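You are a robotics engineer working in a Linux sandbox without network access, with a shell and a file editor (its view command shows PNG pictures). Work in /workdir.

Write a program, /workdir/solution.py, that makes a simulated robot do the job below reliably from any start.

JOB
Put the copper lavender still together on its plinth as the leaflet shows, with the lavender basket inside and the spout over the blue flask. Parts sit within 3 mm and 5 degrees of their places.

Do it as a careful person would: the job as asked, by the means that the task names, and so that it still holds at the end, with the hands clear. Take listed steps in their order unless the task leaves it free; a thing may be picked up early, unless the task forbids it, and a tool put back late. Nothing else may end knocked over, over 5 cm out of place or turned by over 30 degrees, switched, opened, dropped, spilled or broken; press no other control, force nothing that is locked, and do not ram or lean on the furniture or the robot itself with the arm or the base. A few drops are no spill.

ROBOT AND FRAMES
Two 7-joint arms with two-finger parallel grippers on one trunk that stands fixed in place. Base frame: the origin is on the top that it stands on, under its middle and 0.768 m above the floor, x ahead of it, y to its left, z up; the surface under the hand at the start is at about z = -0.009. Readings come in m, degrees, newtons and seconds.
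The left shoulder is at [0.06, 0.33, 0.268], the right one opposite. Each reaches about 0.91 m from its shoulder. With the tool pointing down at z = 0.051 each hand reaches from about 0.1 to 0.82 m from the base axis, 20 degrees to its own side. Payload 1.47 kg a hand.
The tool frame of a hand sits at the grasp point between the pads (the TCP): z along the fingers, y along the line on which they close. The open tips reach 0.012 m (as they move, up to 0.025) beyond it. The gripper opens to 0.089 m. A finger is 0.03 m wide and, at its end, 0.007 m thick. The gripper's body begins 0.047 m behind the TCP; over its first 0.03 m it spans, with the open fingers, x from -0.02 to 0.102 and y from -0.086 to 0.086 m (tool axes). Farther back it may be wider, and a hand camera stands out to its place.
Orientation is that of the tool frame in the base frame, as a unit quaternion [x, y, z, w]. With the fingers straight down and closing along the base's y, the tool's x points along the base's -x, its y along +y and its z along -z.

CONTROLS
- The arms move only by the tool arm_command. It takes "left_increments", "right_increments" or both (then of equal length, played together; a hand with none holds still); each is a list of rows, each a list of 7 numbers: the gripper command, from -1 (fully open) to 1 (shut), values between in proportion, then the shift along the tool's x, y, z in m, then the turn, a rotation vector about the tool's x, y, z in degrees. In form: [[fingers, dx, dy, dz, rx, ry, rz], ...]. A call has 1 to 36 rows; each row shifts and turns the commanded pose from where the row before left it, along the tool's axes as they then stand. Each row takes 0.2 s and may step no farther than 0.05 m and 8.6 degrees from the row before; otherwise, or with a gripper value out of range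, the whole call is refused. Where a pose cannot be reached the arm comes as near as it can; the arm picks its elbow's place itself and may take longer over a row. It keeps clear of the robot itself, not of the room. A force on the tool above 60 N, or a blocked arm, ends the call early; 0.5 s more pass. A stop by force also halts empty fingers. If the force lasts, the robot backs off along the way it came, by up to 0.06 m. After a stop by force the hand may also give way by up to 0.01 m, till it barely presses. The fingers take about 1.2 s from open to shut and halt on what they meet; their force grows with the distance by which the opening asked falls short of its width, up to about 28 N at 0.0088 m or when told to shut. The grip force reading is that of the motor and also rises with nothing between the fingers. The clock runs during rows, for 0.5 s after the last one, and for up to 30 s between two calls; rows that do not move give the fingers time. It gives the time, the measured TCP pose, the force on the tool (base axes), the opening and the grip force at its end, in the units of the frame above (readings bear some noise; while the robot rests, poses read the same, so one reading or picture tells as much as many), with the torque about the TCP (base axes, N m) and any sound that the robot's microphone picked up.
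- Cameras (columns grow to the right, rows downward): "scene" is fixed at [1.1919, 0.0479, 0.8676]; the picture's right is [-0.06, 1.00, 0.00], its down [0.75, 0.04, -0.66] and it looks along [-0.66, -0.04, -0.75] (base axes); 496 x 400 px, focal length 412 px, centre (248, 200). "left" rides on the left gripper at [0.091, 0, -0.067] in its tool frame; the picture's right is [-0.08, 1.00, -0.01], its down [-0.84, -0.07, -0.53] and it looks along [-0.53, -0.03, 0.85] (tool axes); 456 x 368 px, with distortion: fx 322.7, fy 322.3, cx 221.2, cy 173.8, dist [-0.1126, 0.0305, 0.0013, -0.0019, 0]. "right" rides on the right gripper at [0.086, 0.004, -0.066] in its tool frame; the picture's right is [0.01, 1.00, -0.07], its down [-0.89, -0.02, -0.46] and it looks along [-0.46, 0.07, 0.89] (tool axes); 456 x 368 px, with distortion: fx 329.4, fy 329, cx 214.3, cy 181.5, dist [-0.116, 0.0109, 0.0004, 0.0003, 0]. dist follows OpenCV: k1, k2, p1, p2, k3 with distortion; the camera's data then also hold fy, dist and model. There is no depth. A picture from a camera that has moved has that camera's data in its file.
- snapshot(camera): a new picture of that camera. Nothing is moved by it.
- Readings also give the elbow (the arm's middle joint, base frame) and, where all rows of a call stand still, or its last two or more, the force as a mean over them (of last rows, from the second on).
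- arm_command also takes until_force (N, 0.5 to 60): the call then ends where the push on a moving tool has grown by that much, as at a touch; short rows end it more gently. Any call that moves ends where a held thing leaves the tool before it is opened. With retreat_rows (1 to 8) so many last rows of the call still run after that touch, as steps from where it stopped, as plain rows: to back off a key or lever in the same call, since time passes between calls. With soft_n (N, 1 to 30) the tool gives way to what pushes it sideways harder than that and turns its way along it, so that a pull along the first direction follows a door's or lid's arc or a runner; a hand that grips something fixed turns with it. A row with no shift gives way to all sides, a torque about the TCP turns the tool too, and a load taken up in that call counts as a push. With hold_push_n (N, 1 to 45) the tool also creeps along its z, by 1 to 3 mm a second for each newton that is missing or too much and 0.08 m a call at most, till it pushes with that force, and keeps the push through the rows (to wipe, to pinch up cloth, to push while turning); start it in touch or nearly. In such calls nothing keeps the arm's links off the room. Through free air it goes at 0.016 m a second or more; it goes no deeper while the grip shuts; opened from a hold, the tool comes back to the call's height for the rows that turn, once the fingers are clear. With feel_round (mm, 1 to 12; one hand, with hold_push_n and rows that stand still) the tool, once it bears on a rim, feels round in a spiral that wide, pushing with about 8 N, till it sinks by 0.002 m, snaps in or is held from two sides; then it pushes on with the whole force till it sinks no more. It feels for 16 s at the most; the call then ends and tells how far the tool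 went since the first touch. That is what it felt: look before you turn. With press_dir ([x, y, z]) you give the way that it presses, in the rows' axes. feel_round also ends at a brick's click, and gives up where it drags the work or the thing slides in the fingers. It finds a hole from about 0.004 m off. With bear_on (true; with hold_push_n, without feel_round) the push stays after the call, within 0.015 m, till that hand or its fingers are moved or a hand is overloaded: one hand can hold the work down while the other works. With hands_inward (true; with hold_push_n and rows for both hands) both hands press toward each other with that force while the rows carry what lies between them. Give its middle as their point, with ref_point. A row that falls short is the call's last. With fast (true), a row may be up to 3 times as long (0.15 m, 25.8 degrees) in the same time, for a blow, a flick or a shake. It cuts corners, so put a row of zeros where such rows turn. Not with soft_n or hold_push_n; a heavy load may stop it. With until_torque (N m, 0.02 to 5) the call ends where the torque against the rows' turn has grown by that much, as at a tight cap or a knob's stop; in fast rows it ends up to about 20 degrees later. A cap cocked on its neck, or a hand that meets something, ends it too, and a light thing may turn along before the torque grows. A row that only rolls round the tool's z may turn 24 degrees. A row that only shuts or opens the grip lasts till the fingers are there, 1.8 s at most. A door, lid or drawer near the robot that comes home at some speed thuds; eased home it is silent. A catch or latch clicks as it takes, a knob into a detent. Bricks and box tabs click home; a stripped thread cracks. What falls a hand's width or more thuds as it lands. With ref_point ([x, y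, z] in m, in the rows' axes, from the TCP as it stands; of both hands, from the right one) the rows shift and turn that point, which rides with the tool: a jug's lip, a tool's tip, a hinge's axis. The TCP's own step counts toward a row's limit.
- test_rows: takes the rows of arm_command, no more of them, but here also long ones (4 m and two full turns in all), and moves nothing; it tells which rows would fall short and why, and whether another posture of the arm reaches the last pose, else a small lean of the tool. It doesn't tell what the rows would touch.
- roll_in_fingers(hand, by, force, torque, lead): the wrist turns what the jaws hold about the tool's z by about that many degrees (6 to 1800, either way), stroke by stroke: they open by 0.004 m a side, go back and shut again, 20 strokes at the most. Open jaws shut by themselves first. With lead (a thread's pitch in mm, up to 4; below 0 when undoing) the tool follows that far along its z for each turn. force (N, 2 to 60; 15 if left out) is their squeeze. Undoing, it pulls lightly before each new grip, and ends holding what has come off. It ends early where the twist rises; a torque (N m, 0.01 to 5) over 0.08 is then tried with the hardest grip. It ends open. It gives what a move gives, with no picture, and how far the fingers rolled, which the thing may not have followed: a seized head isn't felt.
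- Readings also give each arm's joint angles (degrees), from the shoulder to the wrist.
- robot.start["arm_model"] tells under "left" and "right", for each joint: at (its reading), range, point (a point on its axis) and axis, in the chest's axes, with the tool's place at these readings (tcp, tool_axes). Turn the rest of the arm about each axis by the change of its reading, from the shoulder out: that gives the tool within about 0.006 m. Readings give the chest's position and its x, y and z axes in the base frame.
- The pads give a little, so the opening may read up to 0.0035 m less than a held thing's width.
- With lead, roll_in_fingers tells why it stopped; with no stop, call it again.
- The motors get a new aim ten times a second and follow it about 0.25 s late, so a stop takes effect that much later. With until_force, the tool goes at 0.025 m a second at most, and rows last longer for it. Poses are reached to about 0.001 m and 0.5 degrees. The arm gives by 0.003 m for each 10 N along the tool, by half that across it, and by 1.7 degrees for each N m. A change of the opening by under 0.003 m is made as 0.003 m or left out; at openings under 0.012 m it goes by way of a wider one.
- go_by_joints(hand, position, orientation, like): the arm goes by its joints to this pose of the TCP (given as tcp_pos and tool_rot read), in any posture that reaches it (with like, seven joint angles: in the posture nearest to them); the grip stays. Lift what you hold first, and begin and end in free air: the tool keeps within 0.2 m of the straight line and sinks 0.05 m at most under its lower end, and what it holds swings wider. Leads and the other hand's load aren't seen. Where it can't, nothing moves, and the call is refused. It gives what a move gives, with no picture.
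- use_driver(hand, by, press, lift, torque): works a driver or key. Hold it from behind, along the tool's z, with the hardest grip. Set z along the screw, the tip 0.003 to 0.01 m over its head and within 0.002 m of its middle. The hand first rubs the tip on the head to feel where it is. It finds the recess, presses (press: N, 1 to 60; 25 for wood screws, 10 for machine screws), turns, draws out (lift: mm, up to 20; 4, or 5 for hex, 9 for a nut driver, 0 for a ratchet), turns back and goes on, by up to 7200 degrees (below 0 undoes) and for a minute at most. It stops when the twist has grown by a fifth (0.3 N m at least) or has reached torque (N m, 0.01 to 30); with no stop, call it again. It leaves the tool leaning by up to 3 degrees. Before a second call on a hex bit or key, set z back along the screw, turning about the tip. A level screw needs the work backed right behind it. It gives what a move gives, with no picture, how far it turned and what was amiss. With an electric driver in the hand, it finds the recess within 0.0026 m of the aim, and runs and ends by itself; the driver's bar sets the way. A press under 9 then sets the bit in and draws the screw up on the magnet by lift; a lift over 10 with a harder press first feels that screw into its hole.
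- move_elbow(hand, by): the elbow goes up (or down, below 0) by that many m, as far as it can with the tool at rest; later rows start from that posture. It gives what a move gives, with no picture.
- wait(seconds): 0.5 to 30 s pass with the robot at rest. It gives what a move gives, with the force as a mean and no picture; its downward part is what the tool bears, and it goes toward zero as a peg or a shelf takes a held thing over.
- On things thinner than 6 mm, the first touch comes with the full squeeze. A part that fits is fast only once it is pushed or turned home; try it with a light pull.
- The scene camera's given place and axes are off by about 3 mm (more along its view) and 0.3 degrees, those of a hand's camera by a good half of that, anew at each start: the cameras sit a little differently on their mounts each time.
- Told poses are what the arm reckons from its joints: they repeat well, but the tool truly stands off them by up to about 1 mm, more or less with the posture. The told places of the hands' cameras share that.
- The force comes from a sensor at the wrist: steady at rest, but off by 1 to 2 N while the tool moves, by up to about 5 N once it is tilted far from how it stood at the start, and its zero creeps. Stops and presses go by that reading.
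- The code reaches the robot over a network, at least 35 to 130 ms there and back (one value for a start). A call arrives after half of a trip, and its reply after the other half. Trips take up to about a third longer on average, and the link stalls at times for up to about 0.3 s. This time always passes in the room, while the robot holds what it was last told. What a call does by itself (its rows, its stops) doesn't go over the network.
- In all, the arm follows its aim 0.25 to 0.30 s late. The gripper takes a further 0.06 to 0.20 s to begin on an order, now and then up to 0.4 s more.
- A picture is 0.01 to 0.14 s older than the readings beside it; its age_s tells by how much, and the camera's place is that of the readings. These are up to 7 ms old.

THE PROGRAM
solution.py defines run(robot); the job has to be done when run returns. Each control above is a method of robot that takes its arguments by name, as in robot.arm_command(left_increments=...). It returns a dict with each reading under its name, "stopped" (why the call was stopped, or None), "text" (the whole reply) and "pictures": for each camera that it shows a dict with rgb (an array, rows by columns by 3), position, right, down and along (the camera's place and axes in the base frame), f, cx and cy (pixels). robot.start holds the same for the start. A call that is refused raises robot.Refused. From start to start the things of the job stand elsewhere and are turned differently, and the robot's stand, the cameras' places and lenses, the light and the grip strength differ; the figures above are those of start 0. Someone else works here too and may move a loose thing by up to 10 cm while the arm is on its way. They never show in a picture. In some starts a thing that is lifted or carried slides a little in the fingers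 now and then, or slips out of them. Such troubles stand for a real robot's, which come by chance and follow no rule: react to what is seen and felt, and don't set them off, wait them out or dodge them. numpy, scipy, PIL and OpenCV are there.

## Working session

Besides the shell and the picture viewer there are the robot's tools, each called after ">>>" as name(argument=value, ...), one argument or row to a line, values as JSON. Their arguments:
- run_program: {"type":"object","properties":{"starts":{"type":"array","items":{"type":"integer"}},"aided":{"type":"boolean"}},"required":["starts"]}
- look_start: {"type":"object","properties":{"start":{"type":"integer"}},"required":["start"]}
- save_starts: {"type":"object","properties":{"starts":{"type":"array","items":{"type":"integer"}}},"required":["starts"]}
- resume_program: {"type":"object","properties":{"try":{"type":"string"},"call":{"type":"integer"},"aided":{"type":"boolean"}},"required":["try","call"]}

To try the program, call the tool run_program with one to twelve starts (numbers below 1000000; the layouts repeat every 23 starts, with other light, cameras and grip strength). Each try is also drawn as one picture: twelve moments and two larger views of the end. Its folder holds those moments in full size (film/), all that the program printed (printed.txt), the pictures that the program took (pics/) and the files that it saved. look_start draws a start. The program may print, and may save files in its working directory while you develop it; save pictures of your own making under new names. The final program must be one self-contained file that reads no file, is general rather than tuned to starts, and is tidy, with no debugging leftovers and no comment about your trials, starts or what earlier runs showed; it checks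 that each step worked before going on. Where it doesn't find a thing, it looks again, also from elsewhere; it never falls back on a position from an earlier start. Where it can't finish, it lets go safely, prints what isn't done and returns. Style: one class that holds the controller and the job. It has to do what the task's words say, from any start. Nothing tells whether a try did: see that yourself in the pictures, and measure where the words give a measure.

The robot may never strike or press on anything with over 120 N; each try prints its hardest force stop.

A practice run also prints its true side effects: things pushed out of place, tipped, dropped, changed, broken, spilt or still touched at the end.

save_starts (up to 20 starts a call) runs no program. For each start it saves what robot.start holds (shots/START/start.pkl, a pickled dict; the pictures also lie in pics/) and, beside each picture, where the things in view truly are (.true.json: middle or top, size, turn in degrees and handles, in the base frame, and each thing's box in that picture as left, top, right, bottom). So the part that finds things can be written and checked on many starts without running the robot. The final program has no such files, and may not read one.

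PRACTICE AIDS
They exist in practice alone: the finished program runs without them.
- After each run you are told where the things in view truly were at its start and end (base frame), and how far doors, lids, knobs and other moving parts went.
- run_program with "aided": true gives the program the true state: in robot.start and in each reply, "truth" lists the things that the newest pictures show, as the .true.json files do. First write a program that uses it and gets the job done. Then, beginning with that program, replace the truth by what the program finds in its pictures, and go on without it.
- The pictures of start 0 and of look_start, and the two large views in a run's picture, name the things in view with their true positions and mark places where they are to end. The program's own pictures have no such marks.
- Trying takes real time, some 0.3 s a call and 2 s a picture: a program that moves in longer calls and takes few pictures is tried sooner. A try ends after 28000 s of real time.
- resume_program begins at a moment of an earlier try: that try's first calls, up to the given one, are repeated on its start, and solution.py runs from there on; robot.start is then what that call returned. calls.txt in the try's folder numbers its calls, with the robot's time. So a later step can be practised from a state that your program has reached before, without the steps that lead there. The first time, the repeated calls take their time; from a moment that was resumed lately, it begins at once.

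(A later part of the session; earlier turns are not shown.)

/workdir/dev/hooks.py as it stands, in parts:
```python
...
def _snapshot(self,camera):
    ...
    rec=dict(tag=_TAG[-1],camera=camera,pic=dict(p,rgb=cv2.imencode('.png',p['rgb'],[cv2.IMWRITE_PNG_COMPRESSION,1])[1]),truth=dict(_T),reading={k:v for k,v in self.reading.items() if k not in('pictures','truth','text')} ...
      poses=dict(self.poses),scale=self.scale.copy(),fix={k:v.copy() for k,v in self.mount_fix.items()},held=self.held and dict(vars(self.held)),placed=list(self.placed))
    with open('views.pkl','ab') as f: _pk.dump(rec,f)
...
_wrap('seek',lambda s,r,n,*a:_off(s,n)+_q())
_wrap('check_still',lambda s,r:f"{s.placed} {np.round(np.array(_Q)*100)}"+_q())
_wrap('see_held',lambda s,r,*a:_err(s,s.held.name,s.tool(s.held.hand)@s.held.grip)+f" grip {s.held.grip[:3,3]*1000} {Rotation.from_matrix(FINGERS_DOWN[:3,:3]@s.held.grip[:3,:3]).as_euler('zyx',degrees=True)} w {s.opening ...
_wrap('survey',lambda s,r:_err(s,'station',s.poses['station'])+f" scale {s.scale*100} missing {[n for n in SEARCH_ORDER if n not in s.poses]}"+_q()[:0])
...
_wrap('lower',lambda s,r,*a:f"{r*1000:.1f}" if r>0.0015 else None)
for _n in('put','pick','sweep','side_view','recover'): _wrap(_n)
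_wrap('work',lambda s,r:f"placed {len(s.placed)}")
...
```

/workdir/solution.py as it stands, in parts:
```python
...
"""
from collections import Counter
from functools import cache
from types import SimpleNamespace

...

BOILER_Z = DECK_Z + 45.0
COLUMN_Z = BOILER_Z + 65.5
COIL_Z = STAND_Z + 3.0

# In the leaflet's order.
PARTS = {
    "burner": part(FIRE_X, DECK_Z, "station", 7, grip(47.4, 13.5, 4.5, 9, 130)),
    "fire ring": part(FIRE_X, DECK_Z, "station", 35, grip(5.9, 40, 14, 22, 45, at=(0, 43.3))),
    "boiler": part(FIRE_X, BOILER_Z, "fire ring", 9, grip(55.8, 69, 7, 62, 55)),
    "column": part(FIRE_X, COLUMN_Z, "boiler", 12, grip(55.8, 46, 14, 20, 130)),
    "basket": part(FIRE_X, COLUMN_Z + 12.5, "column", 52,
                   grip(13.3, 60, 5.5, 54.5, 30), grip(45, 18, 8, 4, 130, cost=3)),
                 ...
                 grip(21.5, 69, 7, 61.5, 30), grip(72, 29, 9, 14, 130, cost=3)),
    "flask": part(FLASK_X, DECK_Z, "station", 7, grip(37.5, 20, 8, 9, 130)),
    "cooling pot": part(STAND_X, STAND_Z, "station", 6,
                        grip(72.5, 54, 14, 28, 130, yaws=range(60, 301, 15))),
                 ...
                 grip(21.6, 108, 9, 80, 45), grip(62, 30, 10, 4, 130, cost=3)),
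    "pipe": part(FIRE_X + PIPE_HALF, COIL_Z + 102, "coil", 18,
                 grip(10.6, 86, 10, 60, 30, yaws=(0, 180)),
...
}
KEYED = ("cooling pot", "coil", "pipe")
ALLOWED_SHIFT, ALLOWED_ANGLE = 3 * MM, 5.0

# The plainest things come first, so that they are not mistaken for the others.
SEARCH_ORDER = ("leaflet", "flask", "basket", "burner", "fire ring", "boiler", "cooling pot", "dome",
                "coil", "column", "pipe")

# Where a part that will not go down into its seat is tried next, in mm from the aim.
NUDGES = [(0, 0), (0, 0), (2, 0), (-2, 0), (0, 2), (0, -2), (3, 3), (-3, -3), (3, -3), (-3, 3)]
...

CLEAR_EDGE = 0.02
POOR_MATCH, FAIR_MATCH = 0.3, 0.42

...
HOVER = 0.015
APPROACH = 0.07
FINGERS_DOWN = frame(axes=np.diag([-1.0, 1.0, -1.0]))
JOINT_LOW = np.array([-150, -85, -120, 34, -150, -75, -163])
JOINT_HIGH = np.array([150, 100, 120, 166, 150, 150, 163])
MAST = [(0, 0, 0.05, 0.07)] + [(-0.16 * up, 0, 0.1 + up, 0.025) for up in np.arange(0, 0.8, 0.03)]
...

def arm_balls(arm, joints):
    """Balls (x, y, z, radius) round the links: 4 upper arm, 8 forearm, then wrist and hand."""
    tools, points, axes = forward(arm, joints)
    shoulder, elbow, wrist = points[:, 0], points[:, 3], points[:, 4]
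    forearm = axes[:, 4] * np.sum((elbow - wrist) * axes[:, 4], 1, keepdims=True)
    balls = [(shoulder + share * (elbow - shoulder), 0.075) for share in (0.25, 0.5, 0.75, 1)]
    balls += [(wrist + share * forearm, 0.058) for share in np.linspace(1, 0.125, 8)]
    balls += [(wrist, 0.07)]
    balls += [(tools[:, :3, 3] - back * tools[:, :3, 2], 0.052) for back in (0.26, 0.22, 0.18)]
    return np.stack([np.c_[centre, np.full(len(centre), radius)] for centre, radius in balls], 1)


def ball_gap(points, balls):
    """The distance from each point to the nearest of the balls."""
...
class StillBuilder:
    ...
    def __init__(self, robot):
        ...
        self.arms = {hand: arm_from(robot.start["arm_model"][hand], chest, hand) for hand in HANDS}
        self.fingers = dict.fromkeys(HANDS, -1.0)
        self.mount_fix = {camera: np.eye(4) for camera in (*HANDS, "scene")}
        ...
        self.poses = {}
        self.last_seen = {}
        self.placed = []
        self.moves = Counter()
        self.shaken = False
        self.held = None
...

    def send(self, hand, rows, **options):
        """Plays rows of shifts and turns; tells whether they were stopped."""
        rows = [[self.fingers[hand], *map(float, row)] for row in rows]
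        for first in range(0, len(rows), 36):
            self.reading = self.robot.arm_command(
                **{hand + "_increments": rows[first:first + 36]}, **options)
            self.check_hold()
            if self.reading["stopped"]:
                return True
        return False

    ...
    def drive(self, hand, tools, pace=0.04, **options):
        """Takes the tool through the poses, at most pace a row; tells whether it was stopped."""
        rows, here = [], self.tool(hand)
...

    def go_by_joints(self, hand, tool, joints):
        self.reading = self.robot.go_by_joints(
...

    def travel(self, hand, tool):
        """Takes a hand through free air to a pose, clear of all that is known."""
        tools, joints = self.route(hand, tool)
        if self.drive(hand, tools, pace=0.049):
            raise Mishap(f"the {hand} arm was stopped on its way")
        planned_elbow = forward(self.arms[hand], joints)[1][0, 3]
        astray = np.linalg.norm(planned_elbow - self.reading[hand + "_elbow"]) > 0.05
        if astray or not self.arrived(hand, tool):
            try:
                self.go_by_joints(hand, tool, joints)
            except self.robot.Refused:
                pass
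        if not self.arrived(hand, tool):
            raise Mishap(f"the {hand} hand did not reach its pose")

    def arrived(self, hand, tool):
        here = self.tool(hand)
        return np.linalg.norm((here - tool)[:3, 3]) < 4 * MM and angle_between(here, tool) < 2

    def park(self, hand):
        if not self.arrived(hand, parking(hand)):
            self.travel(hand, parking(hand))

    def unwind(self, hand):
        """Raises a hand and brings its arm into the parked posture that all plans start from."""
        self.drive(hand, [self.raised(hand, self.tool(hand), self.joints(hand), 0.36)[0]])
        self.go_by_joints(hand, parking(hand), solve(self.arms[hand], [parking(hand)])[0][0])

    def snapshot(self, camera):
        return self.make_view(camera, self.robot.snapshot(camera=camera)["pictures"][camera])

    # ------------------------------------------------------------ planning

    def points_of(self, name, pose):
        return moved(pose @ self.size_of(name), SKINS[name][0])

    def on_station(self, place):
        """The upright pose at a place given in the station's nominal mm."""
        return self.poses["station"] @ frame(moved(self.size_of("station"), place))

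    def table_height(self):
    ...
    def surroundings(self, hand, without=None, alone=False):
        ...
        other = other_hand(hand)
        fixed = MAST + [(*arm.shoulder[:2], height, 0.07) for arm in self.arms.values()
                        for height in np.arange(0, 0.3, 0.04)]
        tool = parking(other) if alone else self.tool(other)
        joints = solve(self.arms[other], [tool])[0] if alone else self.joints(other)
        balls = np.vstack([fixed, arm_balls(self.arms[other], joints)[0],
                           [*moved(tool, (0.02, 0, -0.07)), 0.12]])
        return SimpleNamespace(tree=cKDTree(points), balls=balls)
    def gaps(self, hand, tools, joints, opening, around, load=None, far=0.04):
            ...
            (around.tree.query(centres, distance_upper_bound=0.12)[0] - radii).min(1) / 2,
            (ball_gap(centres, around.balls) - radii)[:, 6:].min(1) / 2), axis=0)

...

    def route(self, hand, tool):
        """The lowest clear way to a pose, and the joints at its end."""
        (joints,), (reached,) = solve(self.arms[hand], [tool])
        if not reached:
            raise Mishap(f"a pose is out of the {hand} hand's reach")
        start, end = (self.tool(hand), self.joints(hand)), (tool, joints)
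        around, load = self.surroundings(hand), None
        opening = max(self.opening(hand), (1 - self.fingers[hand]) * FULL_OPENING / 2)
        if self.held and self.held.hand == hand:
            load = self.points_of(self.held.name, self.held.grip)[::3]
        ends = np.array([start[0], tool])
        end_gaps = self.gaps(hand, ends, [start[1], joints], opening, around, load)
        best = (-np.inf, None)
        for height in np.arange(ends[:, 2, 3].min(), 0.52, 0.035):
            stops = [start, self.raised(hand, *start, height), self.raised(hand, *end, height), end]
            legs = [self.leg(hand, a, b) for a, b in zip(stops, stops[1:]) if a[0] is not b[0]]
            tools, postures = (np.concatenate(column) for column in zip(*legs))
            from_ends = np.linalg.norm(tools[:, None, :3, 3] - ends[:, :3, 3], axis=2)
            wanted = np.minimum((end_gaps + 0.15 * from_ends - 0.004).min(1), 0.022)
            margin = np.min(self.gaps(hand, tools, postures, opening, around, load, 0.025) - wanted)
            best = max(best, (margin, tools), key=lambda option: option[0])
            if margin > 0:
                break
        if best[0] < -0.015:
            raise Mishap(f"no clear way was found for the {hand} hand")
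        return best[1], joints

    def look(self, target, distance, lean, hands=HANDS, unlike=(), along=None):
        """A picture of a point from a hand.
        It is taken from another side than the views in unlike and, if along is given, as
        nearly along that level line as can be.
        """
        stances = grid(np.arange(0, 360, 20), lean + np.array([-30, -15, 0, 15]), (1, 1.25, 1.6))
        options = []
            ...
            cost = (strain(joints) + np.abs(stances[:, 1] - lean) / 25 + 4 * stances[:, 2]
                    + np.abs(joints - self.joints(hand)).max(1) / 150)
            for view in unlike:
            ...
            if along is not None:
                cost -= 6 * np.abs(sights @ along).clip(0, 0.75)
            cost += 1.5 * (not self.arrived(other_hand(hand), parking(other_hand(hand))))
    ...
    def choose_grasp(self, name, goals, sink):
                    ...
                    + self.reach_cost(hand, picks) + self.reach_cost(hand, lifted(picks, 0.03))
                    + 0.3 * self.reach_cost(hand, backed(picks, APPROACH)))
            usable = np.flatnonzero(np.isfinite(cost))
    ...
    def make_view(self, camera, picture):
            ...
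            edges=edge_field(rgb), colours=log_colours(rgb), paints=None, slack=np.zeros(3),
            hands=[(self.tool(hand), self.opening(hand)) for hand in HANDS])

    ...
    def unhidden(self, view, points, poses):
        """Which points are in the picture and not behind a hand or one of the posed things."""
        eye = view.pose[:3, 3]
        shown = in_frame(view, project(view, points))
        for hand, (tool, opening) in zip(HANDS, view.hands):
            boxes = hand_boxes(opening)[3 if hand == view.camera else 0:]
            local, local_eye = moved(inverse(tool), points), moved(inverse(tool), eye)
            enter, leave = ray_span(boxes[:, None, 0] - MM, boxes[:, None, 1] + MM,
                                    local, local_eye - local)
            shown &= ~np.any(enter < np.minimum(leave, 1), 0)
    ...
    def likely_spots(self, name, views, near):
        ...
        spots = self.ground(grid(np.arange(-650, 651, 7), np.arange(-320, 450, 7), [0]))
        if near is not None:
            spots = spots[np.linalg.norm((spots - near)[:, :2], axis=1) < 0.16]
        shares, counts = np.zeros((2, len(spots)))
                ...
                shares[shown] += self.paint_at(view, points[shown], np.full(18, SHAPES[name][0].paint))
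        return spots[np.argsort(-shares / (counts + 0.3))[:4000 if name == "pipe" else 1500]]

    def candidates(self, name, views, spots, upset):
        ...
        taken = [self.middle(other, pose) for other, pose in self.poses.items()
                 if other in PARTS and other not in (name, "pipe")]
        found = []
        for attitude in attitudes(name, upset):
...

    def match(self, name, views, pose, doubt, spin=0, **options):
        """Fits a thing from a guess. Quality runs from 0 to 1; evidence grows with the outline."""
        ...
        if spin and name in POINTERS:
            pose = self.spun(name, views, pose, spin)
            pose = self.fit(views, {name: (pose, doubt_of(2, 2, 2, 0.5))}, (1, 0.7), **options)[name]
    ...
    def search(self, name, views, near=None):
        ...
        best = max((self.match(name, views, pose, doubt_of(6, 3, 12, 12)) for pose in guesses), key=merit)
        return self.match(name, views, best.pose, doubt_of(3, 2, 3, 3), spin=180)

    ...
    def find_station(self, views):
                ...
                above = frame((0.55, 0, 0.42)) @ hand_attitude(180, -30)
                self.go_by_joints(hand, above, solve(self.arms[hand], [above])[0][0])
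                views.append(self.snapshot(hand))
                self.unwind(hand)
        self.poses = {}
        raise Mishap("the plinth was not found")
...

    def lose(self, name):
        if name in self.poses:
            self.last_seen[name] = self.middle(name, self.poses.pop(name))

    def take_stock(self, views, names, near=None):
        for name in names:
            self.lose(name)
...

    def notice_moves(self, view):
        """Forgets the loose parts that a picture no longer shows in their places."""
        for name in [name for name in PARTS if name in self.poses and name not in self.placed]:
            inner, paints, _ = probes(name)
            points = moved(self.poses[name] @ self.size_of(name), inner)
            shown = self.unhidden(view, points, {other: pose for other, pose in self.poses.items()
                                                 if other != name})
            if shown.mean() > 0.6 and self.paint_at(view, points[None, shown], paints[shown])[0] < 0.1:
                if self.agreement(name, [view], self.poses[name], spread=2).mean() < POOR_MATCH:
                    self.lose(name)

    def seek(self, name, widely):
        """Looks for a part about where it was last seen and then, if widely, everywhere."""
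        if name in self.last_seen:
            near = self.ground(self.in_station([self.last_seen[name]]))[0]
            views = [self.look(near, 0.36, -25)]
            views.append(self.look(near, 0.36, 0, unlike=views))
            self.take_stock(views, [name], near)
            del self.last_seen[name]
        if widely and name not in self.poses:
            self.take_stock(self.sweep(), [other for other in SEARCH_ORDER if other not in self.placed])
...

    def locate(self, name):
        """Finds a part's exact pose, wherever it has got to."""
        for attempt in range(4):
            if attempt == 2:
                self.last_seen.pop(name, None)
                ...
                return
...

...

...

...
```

View /workdir/v/a.png

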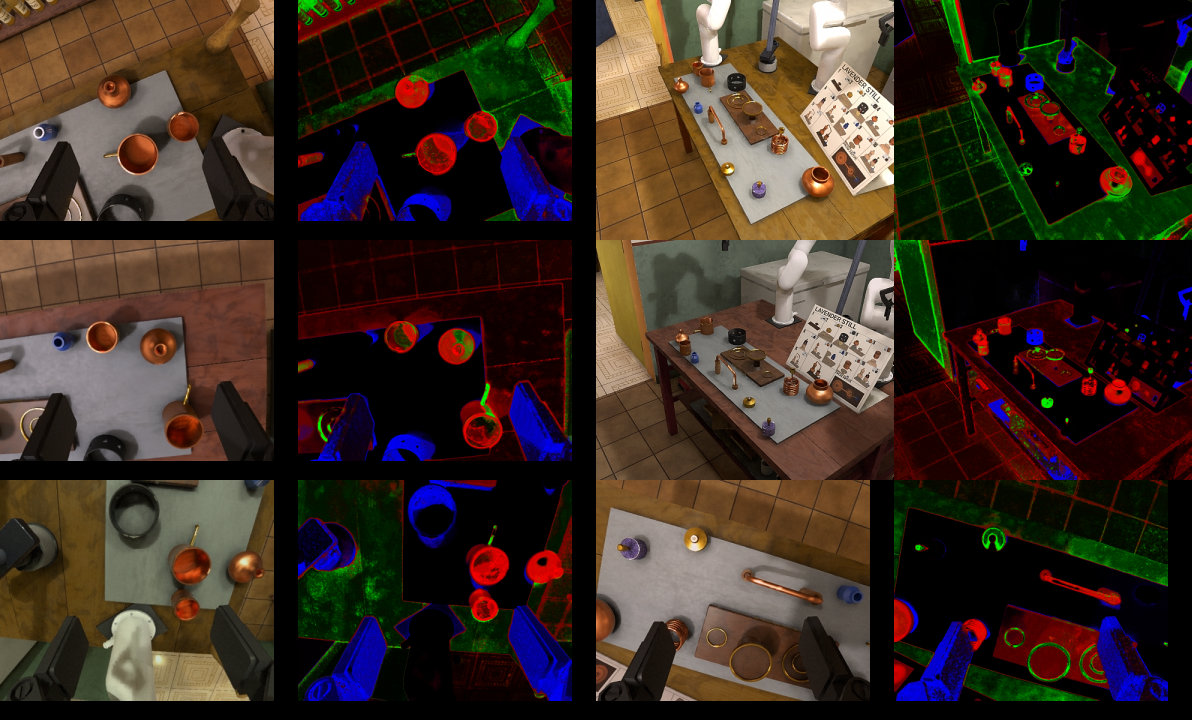

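```bash
cd /workdir/dev && python3 - <<'E'
from ed import *
sub("CLEAR_EDGE = 0.02\nCOMMON = 1.0","CLEAR_EDGE = 0.02"); sub("COMMON * common","common")
# heights
sub("""BOILER_Z = DECK_Z + 45.0
COLUMN_Z = BOILER_Z + 65.5
COIL_Z = STAND_Z + 3.0
""","""SEAT_Z = DECK_Z + 1.2
BOILER_Z = SEAT_Z + 43.2
COLUMN_Z = BOILER_Z + 65.4
POT_Z = STAND_Z + 0.8
COIL_Z = POT_Z + 3.8
""")
sub('part(FIRE_X, DECK_Z, "station", 7,','part(FIRE_X, SEAT_Z, "station", 6,')
sub('part(FIRE_X, DECK_Z, "station", 35,','part(FIRE_X, SEAT_Z, "station", 35,')
sub('COLUMN_Z + 12.5, "column", 52','COLUMN_Z + 15, "column", 50')
sub('part(FLASK_X, DECK_Z, "station", 7,','part(FLASK_X, SEAT_Z, "station", 6,')
sub('part(STAND_X, STAND_Z, "station", 6','part(STAND_X, POT_Z, "station", 6')
sub('COIL_Z + 102, "coil"','COIL_Z + 100.6, "coil"')
sub('''KEYED = ("cooling pot", "coil", "pipe")
''','''KEYED = ("cooling pot", "coil", "pipe")

# Once the second part is seen in its place, it answers for the first, which it hides or rests on.
COVERED_BY = {"burner": "boiler", "fire ring": "boiler", "boiler": "column", "column": "dome",
              "basket": "dome"}
''')
# arm model
redef('arm_balls','''
def arm_balls(arm, joints):
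    """Balls (x, y, z, radius) round the links: 6 shoulder and upper arm, 8 forearm, then the wrist."""
    tools, points, axes = forward(arm, joints)
    shoulder, elbow, wrist = points[:, 0], points[:, 3], points[:, 4]
    forearm = axes[:, 4] * np.sum((elbow - wrist) * axes[:, 4], 1, keepdims=True)
    balls = [(shoulder + 0.07 * axes[:, 1] + share * (elbow - shoulder), 0.065) for share in (0, 0.25)]
    balls += [(shoulder + share * (elbow - shoulder), 0.075) for share in (0.25, 0.5, 0.75, 1)]
    balls += [(wrist + share * forearm, 0.058) for share in np.linspace(1, 0.125, 8)]
    balls += [(wrist, 0.075)]
    balls += [(tools[:, :3, 3] - back * tools[:, :3, 2], 0.06) for back in (0.26, 0.22, 0.18)]
    return np.stack([np.c_[centre, np.full(len(centre), radius)] for centre, radius in balls], 1)
''')
sub('''        balls = np.vstack([fixed, arm_balls(self.arms[other], joints)[0],
                           [*moved(tool, (0.02, 0, -0.07)), 0.12]])''','''        balls = np.vstack([fixed, arm_balls(self.arms[other], joints)[0] + [0, 0, 0, ARMS_APART],
                           [*moved(tool, (0.02, 0, -0.07)), 0.11 + ARMS_APART]])''')
sub("radii)[:, 6:]","radii)[:, 8:]")
sub("APPROACH = 0.07\n","APPROACH = 0.07\nARMS_APART = 0.022\nABOVE_ALL = 0.37\n")
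sub('''        self.moves = Counter()
''','''        self.set_down = set()
        self.moves = Counter()
        self.shunned = []
        self.doubted = np.eye(4)
''')
redef('send','''
    def send(self, hand, rows, **options):
        """Plays rows of shifts and turns; tells whether they were stopped or fell short."""
        rows = [[self.fingers[hand], *map(float, row)] for row in rows]
        for first in range(0, len(rows), 36):
            self.note(self.robot.arm_command(**{hand + "_increments": rows[first:first + 36]}, **options))
            if self.reading["stopped"] or "out of reach" in self.reading["text"]:
                return True
        return False
''')
redef('check_hold','''
    def note(self, reading):
        """Takes in a reading, listening for falls and feeling whether the load is still there."""
        self.reading, held = reading, self.held
        self.shaken |= "thud" in reading["text"]
        if held and ("left the tool" in (reading["stopped"] or "")
                     or self.opening(held.hand) < 0.4 * held.width):
            self.poses[held.name] = self.tool(held.hand) @ held.grip
            self.lose(held.name)
            self.held, self.shaken = None, True
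            raise Mishap(f"the {held.name} slipped out of the fingers")
''')
sub('at most pace a row; tells whether it was stopped.','at most pace a row; tells whether it ended early.')
redef('go_by_joints','''
    def go_by_joints(self, hand, tool):
        """Leaves the way to a pose high above the work to the robot."""
        with suppress(self.robot.Refused):
            self.note(self.robot.go_by_joints(
                hand=hand, position=tool[:3, 3].tolist(),
                orientation=Rotation.from_matrix(tool[:3, :3]).as_quat().tolist(),
                like=solve(self.arms[hand], [tool])[0][0].tolist()))
''')
redef('travel','''
    def travel(self, hand, tool):
        """Takes a hand through free air to a pose, clear of all that is known."""
        for attempt in range(3):
            if attempt:
                self.swing_over(hand, tool if attempt == 1 else parking(hand))
            self.drive(hand, self.route(hand, tool), pace=0.049)
            if self.arrived(hand, tool):
                return self.lift_elbow(hand)
            if "force" in (self.reading["stopped"] or ""):
                self.shaken = True
                break
        self.shunned.append((hand, tool))
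        raise Mishap(f"the {hand} hand did not get to its pose")

    def swing_over(self, hand, tool):
        """Takes a hand up and across to above a pose, into the posture that the plans count on."""
        arm = self.arms[hand]
        height = ABOVE_ALL + (0.12 if self.held and self.held.hand == hand else 0)
        up = self.raised(hand, self.tool(hand), self.joints(hand), height)[0]
        over = self.raised(hand, tool, solve(arm, [tool])[0][0], height)[0]
        self.drive(hand, self.route(hand, up) if self.poses else [up])
        if min(self.tool(hand)[2, 3], over[2, 3]) > height - 0.03 or not self.poses:
            self.go_by_joints(hand, over)

    def lift_elbow(self, hand):
        arm = self.arms[hand]
        planned = forward(arm, solve(arm, [self.tool(hand)])[0])[1][0, 3]
        if np.linalg.norm(planned - self.reading[hand + "_elbow"]) > 0.05:
            with suppress(self.robot.Refused):
                self.note(self.robot.move_elbow(hand=hand, by=0.3))

    def bad_record(self, hand, tools):
        """A cost for poses like those at which this hand has already failed."""
        cost = np.zeros(len(tools))
        for failed in (tool for culprit, tool in self.shunned if culprit == hand):
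            cost += 4 * ((np.linalg.norm(tools[:, :3, 3] - failed[:3, 3], axis=1) < 0.1)
                         & (np.sum(tools[:, :3, :3] * failed[:3, :3], (1, 2)) > 2.7))
        return cost
''')
redef('unwind','')
sub("from collections import Counter\n","from collections import Counter\nfrom contextlib import suppress\n")
redef('raised','''
    def raised(self, hand, tool, joints, height, inward=0.0):
        """The pose and joints nearest to these with the TCP at least that high, and so far drawn in."""
        if tool[2, 3] >= height and not inward:
            return tool, joints
        arm, rise = self.arms[hand], max(height - tool[2, 3], 0)
        home = unit((arm.shoulder - tool[:3, 3]) * [1, 1, 0])
        tools = [frame(UP * rise + home * (inward + pull)) @ tool
                 for pull in sorted(np.arange(-0.2, 0.3, 0.02), key=abs)]
        solved, reached = solve(arm, tools, joints)
        best = np.argmin(np.where(reached, strain(solved) + 0.3 * np.arange(len(tools)), np.inf))
        return (tools[best], solved[best]) if reached[best] else (tool, joints)
''')
redef('route','''
    def route(self, hand, tool):
        """The poses along the lowest clear way to a pose; none if there is no such way."""
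        (joints,), (reached,) = solve(self.arms[hand], [tool])
        if not reached:
            return []
        start, end = (self.tool(hand), self.joints(hand)), (tool, joints)
        around, load = self.surroundings(hand), None
        opening = max(self.opening(hand), (1 - self.fingers[hand]) * FULL_OPENING / 2)
        if self.held and self.held.hand == hand:
            load = self.points_of(self.held.name, self.held.grip)[::3]
        ends = np.array([start[0], tool])
        end_gaps = self.gaps(hand, ends, [start[1], joints], opening, around, load)
        best = (-0.015, [])
        for first, last in ((0, 0), (0.12, 0), (0, 0.12), (-0.12, -0.12)):
            for height in np.arange(ends[:, 2, 3].min(), 0.55, 0.035):
                stops = [start, self.raised(hand, *start, height, first),
                         self.raised(hand, *end, height, last), end]
                legs = [self.leg(hand, a, b) for a, b in zip(stops, stops[1:]) if a[0] is not b[0]]
                tools, postures = (np.concatenate(column) for column in zip(*legs))
                from_ends = np.linalg.norm(tools[:, None, :3, 3] - ends[:, :3, 3], axis=2)
                wanted = np.minimum((end_gaps + 0.15 * from_ends - 0.004).min(1), 0.022)
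                margin = np.min(self.gaps(hand, tools, postures, opening, around, load, 0.025) - wanted)
                if margin > 0:
                    return tools
                best = max(best, (margin, tools), key=lambda option: option[0])
        return best[1]
''')
sub('''        stances = grid(np.arange(0, 360, 20), lean + np.array([-30, -15, 0, 15]), (1, 1.25, 1.6))''',
'''        stances = grid(np.arange(0, 360, 20), lean + np.array([-30, -15, 0, 15, 30]), (1, 1.25, 1.6, 2.1))''')
sub('''                    + np.abs(joints - self.joints(hand)).max(1) / 150)''','''                    + np.abs(joints - self.joints(hand)).max(1) / 150 + self.bad_record(hand, tools))''')
sub('''cost -= 6 * np.abs(sights @ along).clip(0, 0.75)''','''cost += 5 * np.linalg.norm(sights[:, None] - unit(np.array(along)), axis=2).min(1)''')
sub('''        nearly along that level line as can be.''','''        nearly along one of those directions as can be.''')
sub('''                    + 0.3 * self.reach_cost(hand, backed(picks, APPROACH)))''','''                    + 0.3 * self.reach_cost(hand, backed(picks, APPROACH)) + self.bad_record(hand, picks))''')
sub('''                self.go_by_joints(hand, above, solve(self.arms[hand], [above])[0][0])
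                views.append(self.snapshot(hand))
                self.unwind(hand)''','''                self.go_by_joints(hand, above)
                views.append(self.snapshot(hand))
                self.go_by_joints(hand, parking(hand))''')
sub("            self.unwind(hand)\n","            self.swing_over(hand, parking(hand))\n")
# seeing: arms hide things from other cameras
sub('''            hands=[(self.tool(hand), self.opening(hand)) for hand in HANDS])''','''            hands=[(self.tool(hand), self.opening(hand)) for hand in HANDS],
            robot=np.vstack([self.trunk] + [arm_balls(self.arms[hand], self.joints(hand))[0]
                                            for hand in HANDS if hand != camera]))''')
sub('''        shown = in_frame(view, project(view, points))
        for hand,''','''        shown = in_frame(view, project(view, points))
        centres, radii = view.robot[:, :3] - eye, 0.8 * view.robot[:, 3]
        passing = unit(points - eye) @ centres.T
        shown &= ~np.any((np.sum(centres ** 2, 1) - passing ** 2 < radii ** 2) & (passing > 0)
                         & (passing < np.linalg.norm(points - eye, axis=1, keepdims=True)), 1)
        for hand,''')
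sub("not behind a hand or one of","not behind the robot or one of")
sub('''        fixed = MAST + [(*arm.shoulder[:2], height, 0.07) for arm in self.arms.values()
                        for height in np.arange(0, 0.3, 0.04)]
''','')
sub("np.vstack([fixed, arm_balls","np.vstack([self.trunk, arm_balls")
sub('''        self.fingers = dict''','''        self.trunk = np.array(MAST + [(*arm.shoulder[:2], height, 0.07) for arm in self.arms.values()
                                      for height in np.arange(0, 0.3, 0.04)])
        self.fingers = dict''')
# finding
sub('''        if near is not None:
            spots = spots[''','''        spots = spots[(spots[:, 0] > 0.05) & (ball_gap(spots + 0.04 * UP, self.trunk) > 0.01)]
        if near is not None:
            spots = spots[''')
sub('''4000 if name == "pipe" else 1500''','''5000 if name == "pipe" else 2200''')
sub('''                 if other in PARTS and other not in (name, "pipe")]
''','''                 if other in PARTS and other not in (name, "pipe")] + self.decoys
''')
sub('''        self.last_seen = {}
''','''        self.last_seen = {}
        self.decoys = []
''')
redef('spun','''
    def spun(self, name, views, pose):
        """A round part's pose, turned about its axis until its pointer lies on edges.

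        The coil's lead-in only stands out from its shiny turns when seen nearly along the axis.
        """
        if name == "coil":
            middle = self.middle(name, pose)
            views = [view for view in views if unit(view.pose[:3, 3] - middle) @ pose[:3, 2] > 0.86] or views
        for yaws in (np.arange(0, 360, 4), np.arange(-4, 4.5, 1)):
            pose = max((pose @ turn("z", yaw) for yaw in yaws), key=lambda spun: np.sum(
                self.agreement(name, views, spun, [POINTERS[name]], 1.2) - 0.2))
        return pose
''')
sub("doubt, spin=0, **options","doubt, spin=False, **options")
sub("self.spun(name, views, pose, spin)","self.spun(name, views, pose)")
sub("doubt_of(3, 2, 3, 3), spin=180)","doubt_of(3, 2, 3, 3), spin=True)")
redef('lose','''
    def lose(self, name):
        self.set_down.discard(name)
        if name in self.poses:
            self.last_seen[name] = self.middle(name, self.poses.pop(name))
''')
redef('notice_moves','''
    def notice_moves(self, view):
        """Notes the parts that a picture no longer shows in their places; tells whether there are any."""
        gone = []
        for name in PARTS:
            if name in self.poses and COVERED_BY.get(name) not in self.placed:
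                inner, paints, _ = probes(name)
                points = moved(self.poses[name] @ self.size_of(name), inner)
                others = {other: pose for other, pose in self.poses.items() if other != name}
                shown = self.unhidden(view, points, others)
                if (shown.mean() > 0.6 and self.paint_at(view, points[None, shown], paints[shown])[0] < 0.12
                        and self.agreement(name, [view], self.poses[name], spread=2).mean() < POOR_MATCH):
                    gone.append(name)
        for name in gone:
            if name in self.placed:
                self.shaken = True
            else:
                self.lose(name)
        return any(name not in self.placed for name in gone)
''')
redef('inspect','''
    def close_views(self, name):
        """Pictures of a part from close by and from the sides that show its pose best."""
        pose = self.poses[name]
        target = self.middle(name, pose)
        views = [self.look(target, 0.2, -25 if target[2] < 0.08 or name == "coil" else -5)]
        if name == "coil":
            pose = self.match(name, views, pose, doubt_of(4, 1, 2, 1), name not in self.set_down).pose
            views.append(self.look(target, 0.2, -15, along=[pose[:3, :3] @ (-0.3, -0.13, -1)]))
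        broadside = [side * pose[:3, 1] - UP for side in (-1, 1)] if name == "pipe" else None
        for lean in (10, 0) if name in ("pipe", "cooling pot") else (10,):
            views.append(self.look(target, 0.2, lean, unlike=views, along=broadside))
        return views

    def inspect(self, name):
        """Measures a part's pose from close by; tells whether it is there."""
        views, pose = self.close_views(name), self.poses[name]
        options = dict(anchors=["station"], slack=0.5 * MM)
        spin = name != "coil" or name not in self.set_down
        match = self.match(name, views, pose, doubt_of(4, 3, 6, 6 if spin else 0.05), spin, **options)
        if match.quality < FAIR_MATCH:
            other = self.search(name, views, self.middle(name, pose))
            if other.quality > match.quality + 0.08:
                match = other
        if match.quality < (POOR_MATCH + FAIR_MATCH) / 2:
            self.lose(name)
            return False
        pose = match.pose
        ground = self.ground(self.in_station([pose[:3, 3]]))[0]
        if name != "pipe" and tilt_of(pose) < 5 and ground[2] < self.on_station((0, 0, 1))[2, 3]:
            standing = frame(ground) @ turn("z", yaw_of(pose))
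            if abs(pose[2, 3] - ground[2]) < 3 * MM:
                pose = self.fit(views, {name: (standing, doubt_of(2, 0.2, 0.01, 0.3))}, **options)[name]
        if name not in KEYED:
            pose = pose @ turn("z", np.degrees(np.arctan2(pose[2, 1], pose[2, 0])))
        self.poses[name] = pose
        self.notice_moves(views[-1])
        return name in self.poses
''')
redef('locate','''
    def locate(self, name):
        """Finds a part's exact pose, wherever it has got to."""
        self.decoys = []
        for attempt in range(4):
            if attempt > 1 and name in self.last_seen:
                self.decoys.append(self.last_seen.pop(name))
            if name not in self.poses:
                self.seek(name, widely=True)
            if name in self.poses and self.inspect(name):
                return
        raise Mishap(f"the {name} was not found")
''')
redef('misfit','''
    def misfit(self, name):
        """How far a part is from its place, as a share of what the job allows.

        Its seat sets its height, so that only a plainly wrong height counts.
        """
        pose, place = self.poses[name], self.place_of(name)
        shift = np.linalg.norm((self.middle(name, pose) - self.middle(name, place)) * [1, 1, 0.7])
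        angle = angle_between(pose, place) if name in KEYED else tilt_of(pose)
        return max(shift / ALLOWED_SHIFT, angle / ALLOWED_ANGLE)
''')
redef('check_still','''
    def check_still(self):
        """Looks over what has been built from the top down, and strikes off what is out of place."""
        views = []
        for x in (FIRE_X, FLASK_X - 40, 0):
            views.append(self.look(self.on_station((x, 0, 110))[:3, 3], 0.3, 20, unlike=views))
        for name in reversed(PARTS):
            if name not in self.placed or COVERED_BY.get(name) in self.placed:
                continue
            pose = self.poses[name]
            match = self.match(name, views, pose, doubt_of(2, 1, 2, 0.05 if name == "coil" else 2),
                               name == "cooling pot", anchors=["station"], slack=0.5 * MM)
            shift = np.linalg.norm(self.middle(name, match.pose) - self.middle(name, pose))
            if match.quality < POOR_MATCH or shift > 2 * MM or angle_between(match.pose, pose) > 3:
                if not self.inspect(name) or self.misfit(name) > 1:
                    self.placed.remove(name)
        self.shaken = False
''')
redef('pick','''
    def last_look(self, name, hand):
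        """A part's pose as seen on the way in, unless it or a neighbour has just been moved."""
        self.rest(hand)
        view, pose = self.snapshot(hand), self.poses[name]
        match = self.match(name, [view], pose, doubt_of(0.05 if name == "pipe" else 3, 0.05, 0.01, 0.01),
                           slack=0.3 * MM if name == "pipe" else 1e-5)
        if match.quality < POOR_MATCH or np.linalg.norm((match.pose - pose)[:3, 3]) > 4 * MM:
            seen_twice, self.doubted = np.linalg.norm((self.doubted - pose)[:3, 3]) < 2 * MM, pose
            if not seen_twice:
                raise Mishap(f"the {name} does not look to be where it was")
            return pose
        if self.notice_moves(view) or self.notice_moves(self.snapshot("scene")):
            raise Mishap("a part is no longer where it was")
        return match.pose

    def pick(self, name, hand, grasp):
        """Takes a part and lifts it clear."""
        self.park(other_hand(hand))
        self.set_fingers(hand, grasp.wide)
        self.travel(hand, backed(self.poses[name] @ grasp.tool, APPROACH))
        pose = self.last_look(name, hand)
        tool = pose @ grasp.tool
        if self.lower(hand, tool, 8, pace=0.005) > 3 * MM:
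            self.shunned.append((hand, tool))
            raise Mishap(f"the hand met something on its way to the {name}")
        self.settle_at(hand, tool)
        self.set_fingers(hand, 0)
        self.rest(hand)
        if abs(self.opening(hand) - grasp.width) > 4.5 * MM:
            self.shunned.append((hand, tool))
            self.let_go(hand, grasp.wide)
            raise Mishap(f"the fingers did not close on the {name} as they should")
        in_seat = np.linalg.norm((pose - self.place_of(name))[:2, 3]) < 0.02
        depth = PARTS[name].sink * MM if in_seat or name == "pipe" else 0
        self.held = SimpleNamespace(name=name, hand=hand, width=self.opening(hand), origin=pose,
                                    depth=depth, grip=inverse(grasp.tool), seen=False)
        self.drive(hand, [lifted(self.tool(hand), max(depth + HOVER, 0.03))], pace=0.008)
        self.see_held()
''')
redef('see_held','''
    def see_held(self, views=()):
        """Measures how the load sits in the fingers, and gives the hand's picture."""
        held = self.held
        self.rest(held.hand)
        tool, views = self.tool(held.hand), [self.snapshot(held.hand), *views]
        blind = held.name == "pipe" and len(views) == 1
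        spread = np.array([0.01, 0.4, 0.01, 0.5, 0.01, 0.3] if blind else [1, 0.4, 1.5, 0.5, 1.5, 0.05])
        axes = np.kron(np.diag([MM, np.radians(1)]), tool[:3, :3]) * spread
        best = None
        for slide, pitch in SLIDES:
            guess = tool @ frame(-slide * MM * tool[2, :3]) @ turn("y", pitch) @ held.grip
            match = self.match(held.name, views, guess, axes @ axes.T, slack=1e-5)
            if not best or match.quality > best.quality + 0.05:
                best = match
            if best.quality > FAIR_MATCH + 0.1 or blind:
                break
        held.seen = best.quality > POOR_MATCH + 0.05
        if held.seen:
            held.grip = inverse(tool) @ best.pose
        self.poses[held.name] = tool @ held.grip
        return views[0]
''')
sub('''# Where a part that will not''','''# How a part may have shifted in the fingers: mm downward, and degrees about their closing line.
SLIDES = [(0, 0), (6, 0), (13, 0), (0, -12), (0, 12), (-8, 0), (0, -28), (0, 28)]

# Where a part that will not''')
sub('''            view = self.see_held(self.side_view() if attempt == 1 else ())
''','''            view = self.see_held()
            if attempt in (1, 5) or held.name == "pipe" or not held.seen:
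                view = self.see_held(self.side_view())
''')
sub('''                self.poses[held.name] = self.tool(hand) @ held.grip
                self.let_go''','''                self.poses[held.name] = self.tool(hand) @ held.grip
                self.set_down.add(held.name)
                self.let_go''')
redef('side_view','''
    def side_view(self):
        """A picture of the load from the free hand, if that finds a place to look from."""
        tool, free = self.tool(self.held.hand), other_hand(self.held.hand)
        target = self.middle(self.held.name, tool @ self.held.grip) - 0.01 * UP
        views = []
        try:
            views.append(self.look(target, 0.26, 30, [free],
                                   along=[side * tool[:3, 1] - 0.5 * UP for side in (-1, 1)]))
        except Mishap:
            if not self.held:
                raise
        self.park(free)
        return views
''')
sub("        self.reading = self.robot.wait(seconds=1.5)","        self.note(self.robot.wait(seconds=1.5))")
E
python3 - <<'E'
s=open('/workdir/dev/hooks.py').read()
s=s.replace("placed=list(self.placed))","placed=list(self.placed),\n      more={k:_pk.loads(_pk.dumps(getattr(self,k))) for k in('casts','last_seen','set_down','moves','shunned','shaken')})")
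s=s.replace("for _n in('put'","""def _elb(s,h):
    a=s.arms[h]; return np.linalg.norm(forward(a,solve(a,[s.tool(h)])[0])[1][0,3]-s.reading[h+'_elbow'])
_wrap('lift_elbow',lambda s,r,h:f"still {_elb(s,h):.2f} {s.joints(h)}" if _elb(s,h)>0.08 else None)
_wrap('swing_over',lambda s,r,h,t:f"{s.tool(h)[:3,3]*1000}" if s.poses else None)
_wrap('send',lambda s,r,h,*a:f"{s.reading['stopped']} "+' '.join(l[-90:] for l in s.reading['text'].split('\\n') if 'out of reach' in l)+f" {s.joints(h)}" if r and not(_TAG[-1].startswith('lower') and s.reading['stopped']) else None)
_wrap('route',lambda s,r,h,t:None if len(r) else f"NONE {s.tool(h)[:3,3]*1000} {t[:3,3]*1000}")
_wrap('notice_moves',lambda s,r,v:f"{v.camera} lost {list(set(PARTS)-set(s.poses))} shaken {s.shaken}" if r or (s.shaken and 'check_still:' not in _TAG) else None)
for _n in('put'""")
open('/workdir/dev/hooks.py','w').write(s)
E
cd .. && python3 dev/build.py hooks && python3 -m pyflakes solution.py 2>&1 | head
```

```text
1839 lines
python3.13: No module named pyflakes
```

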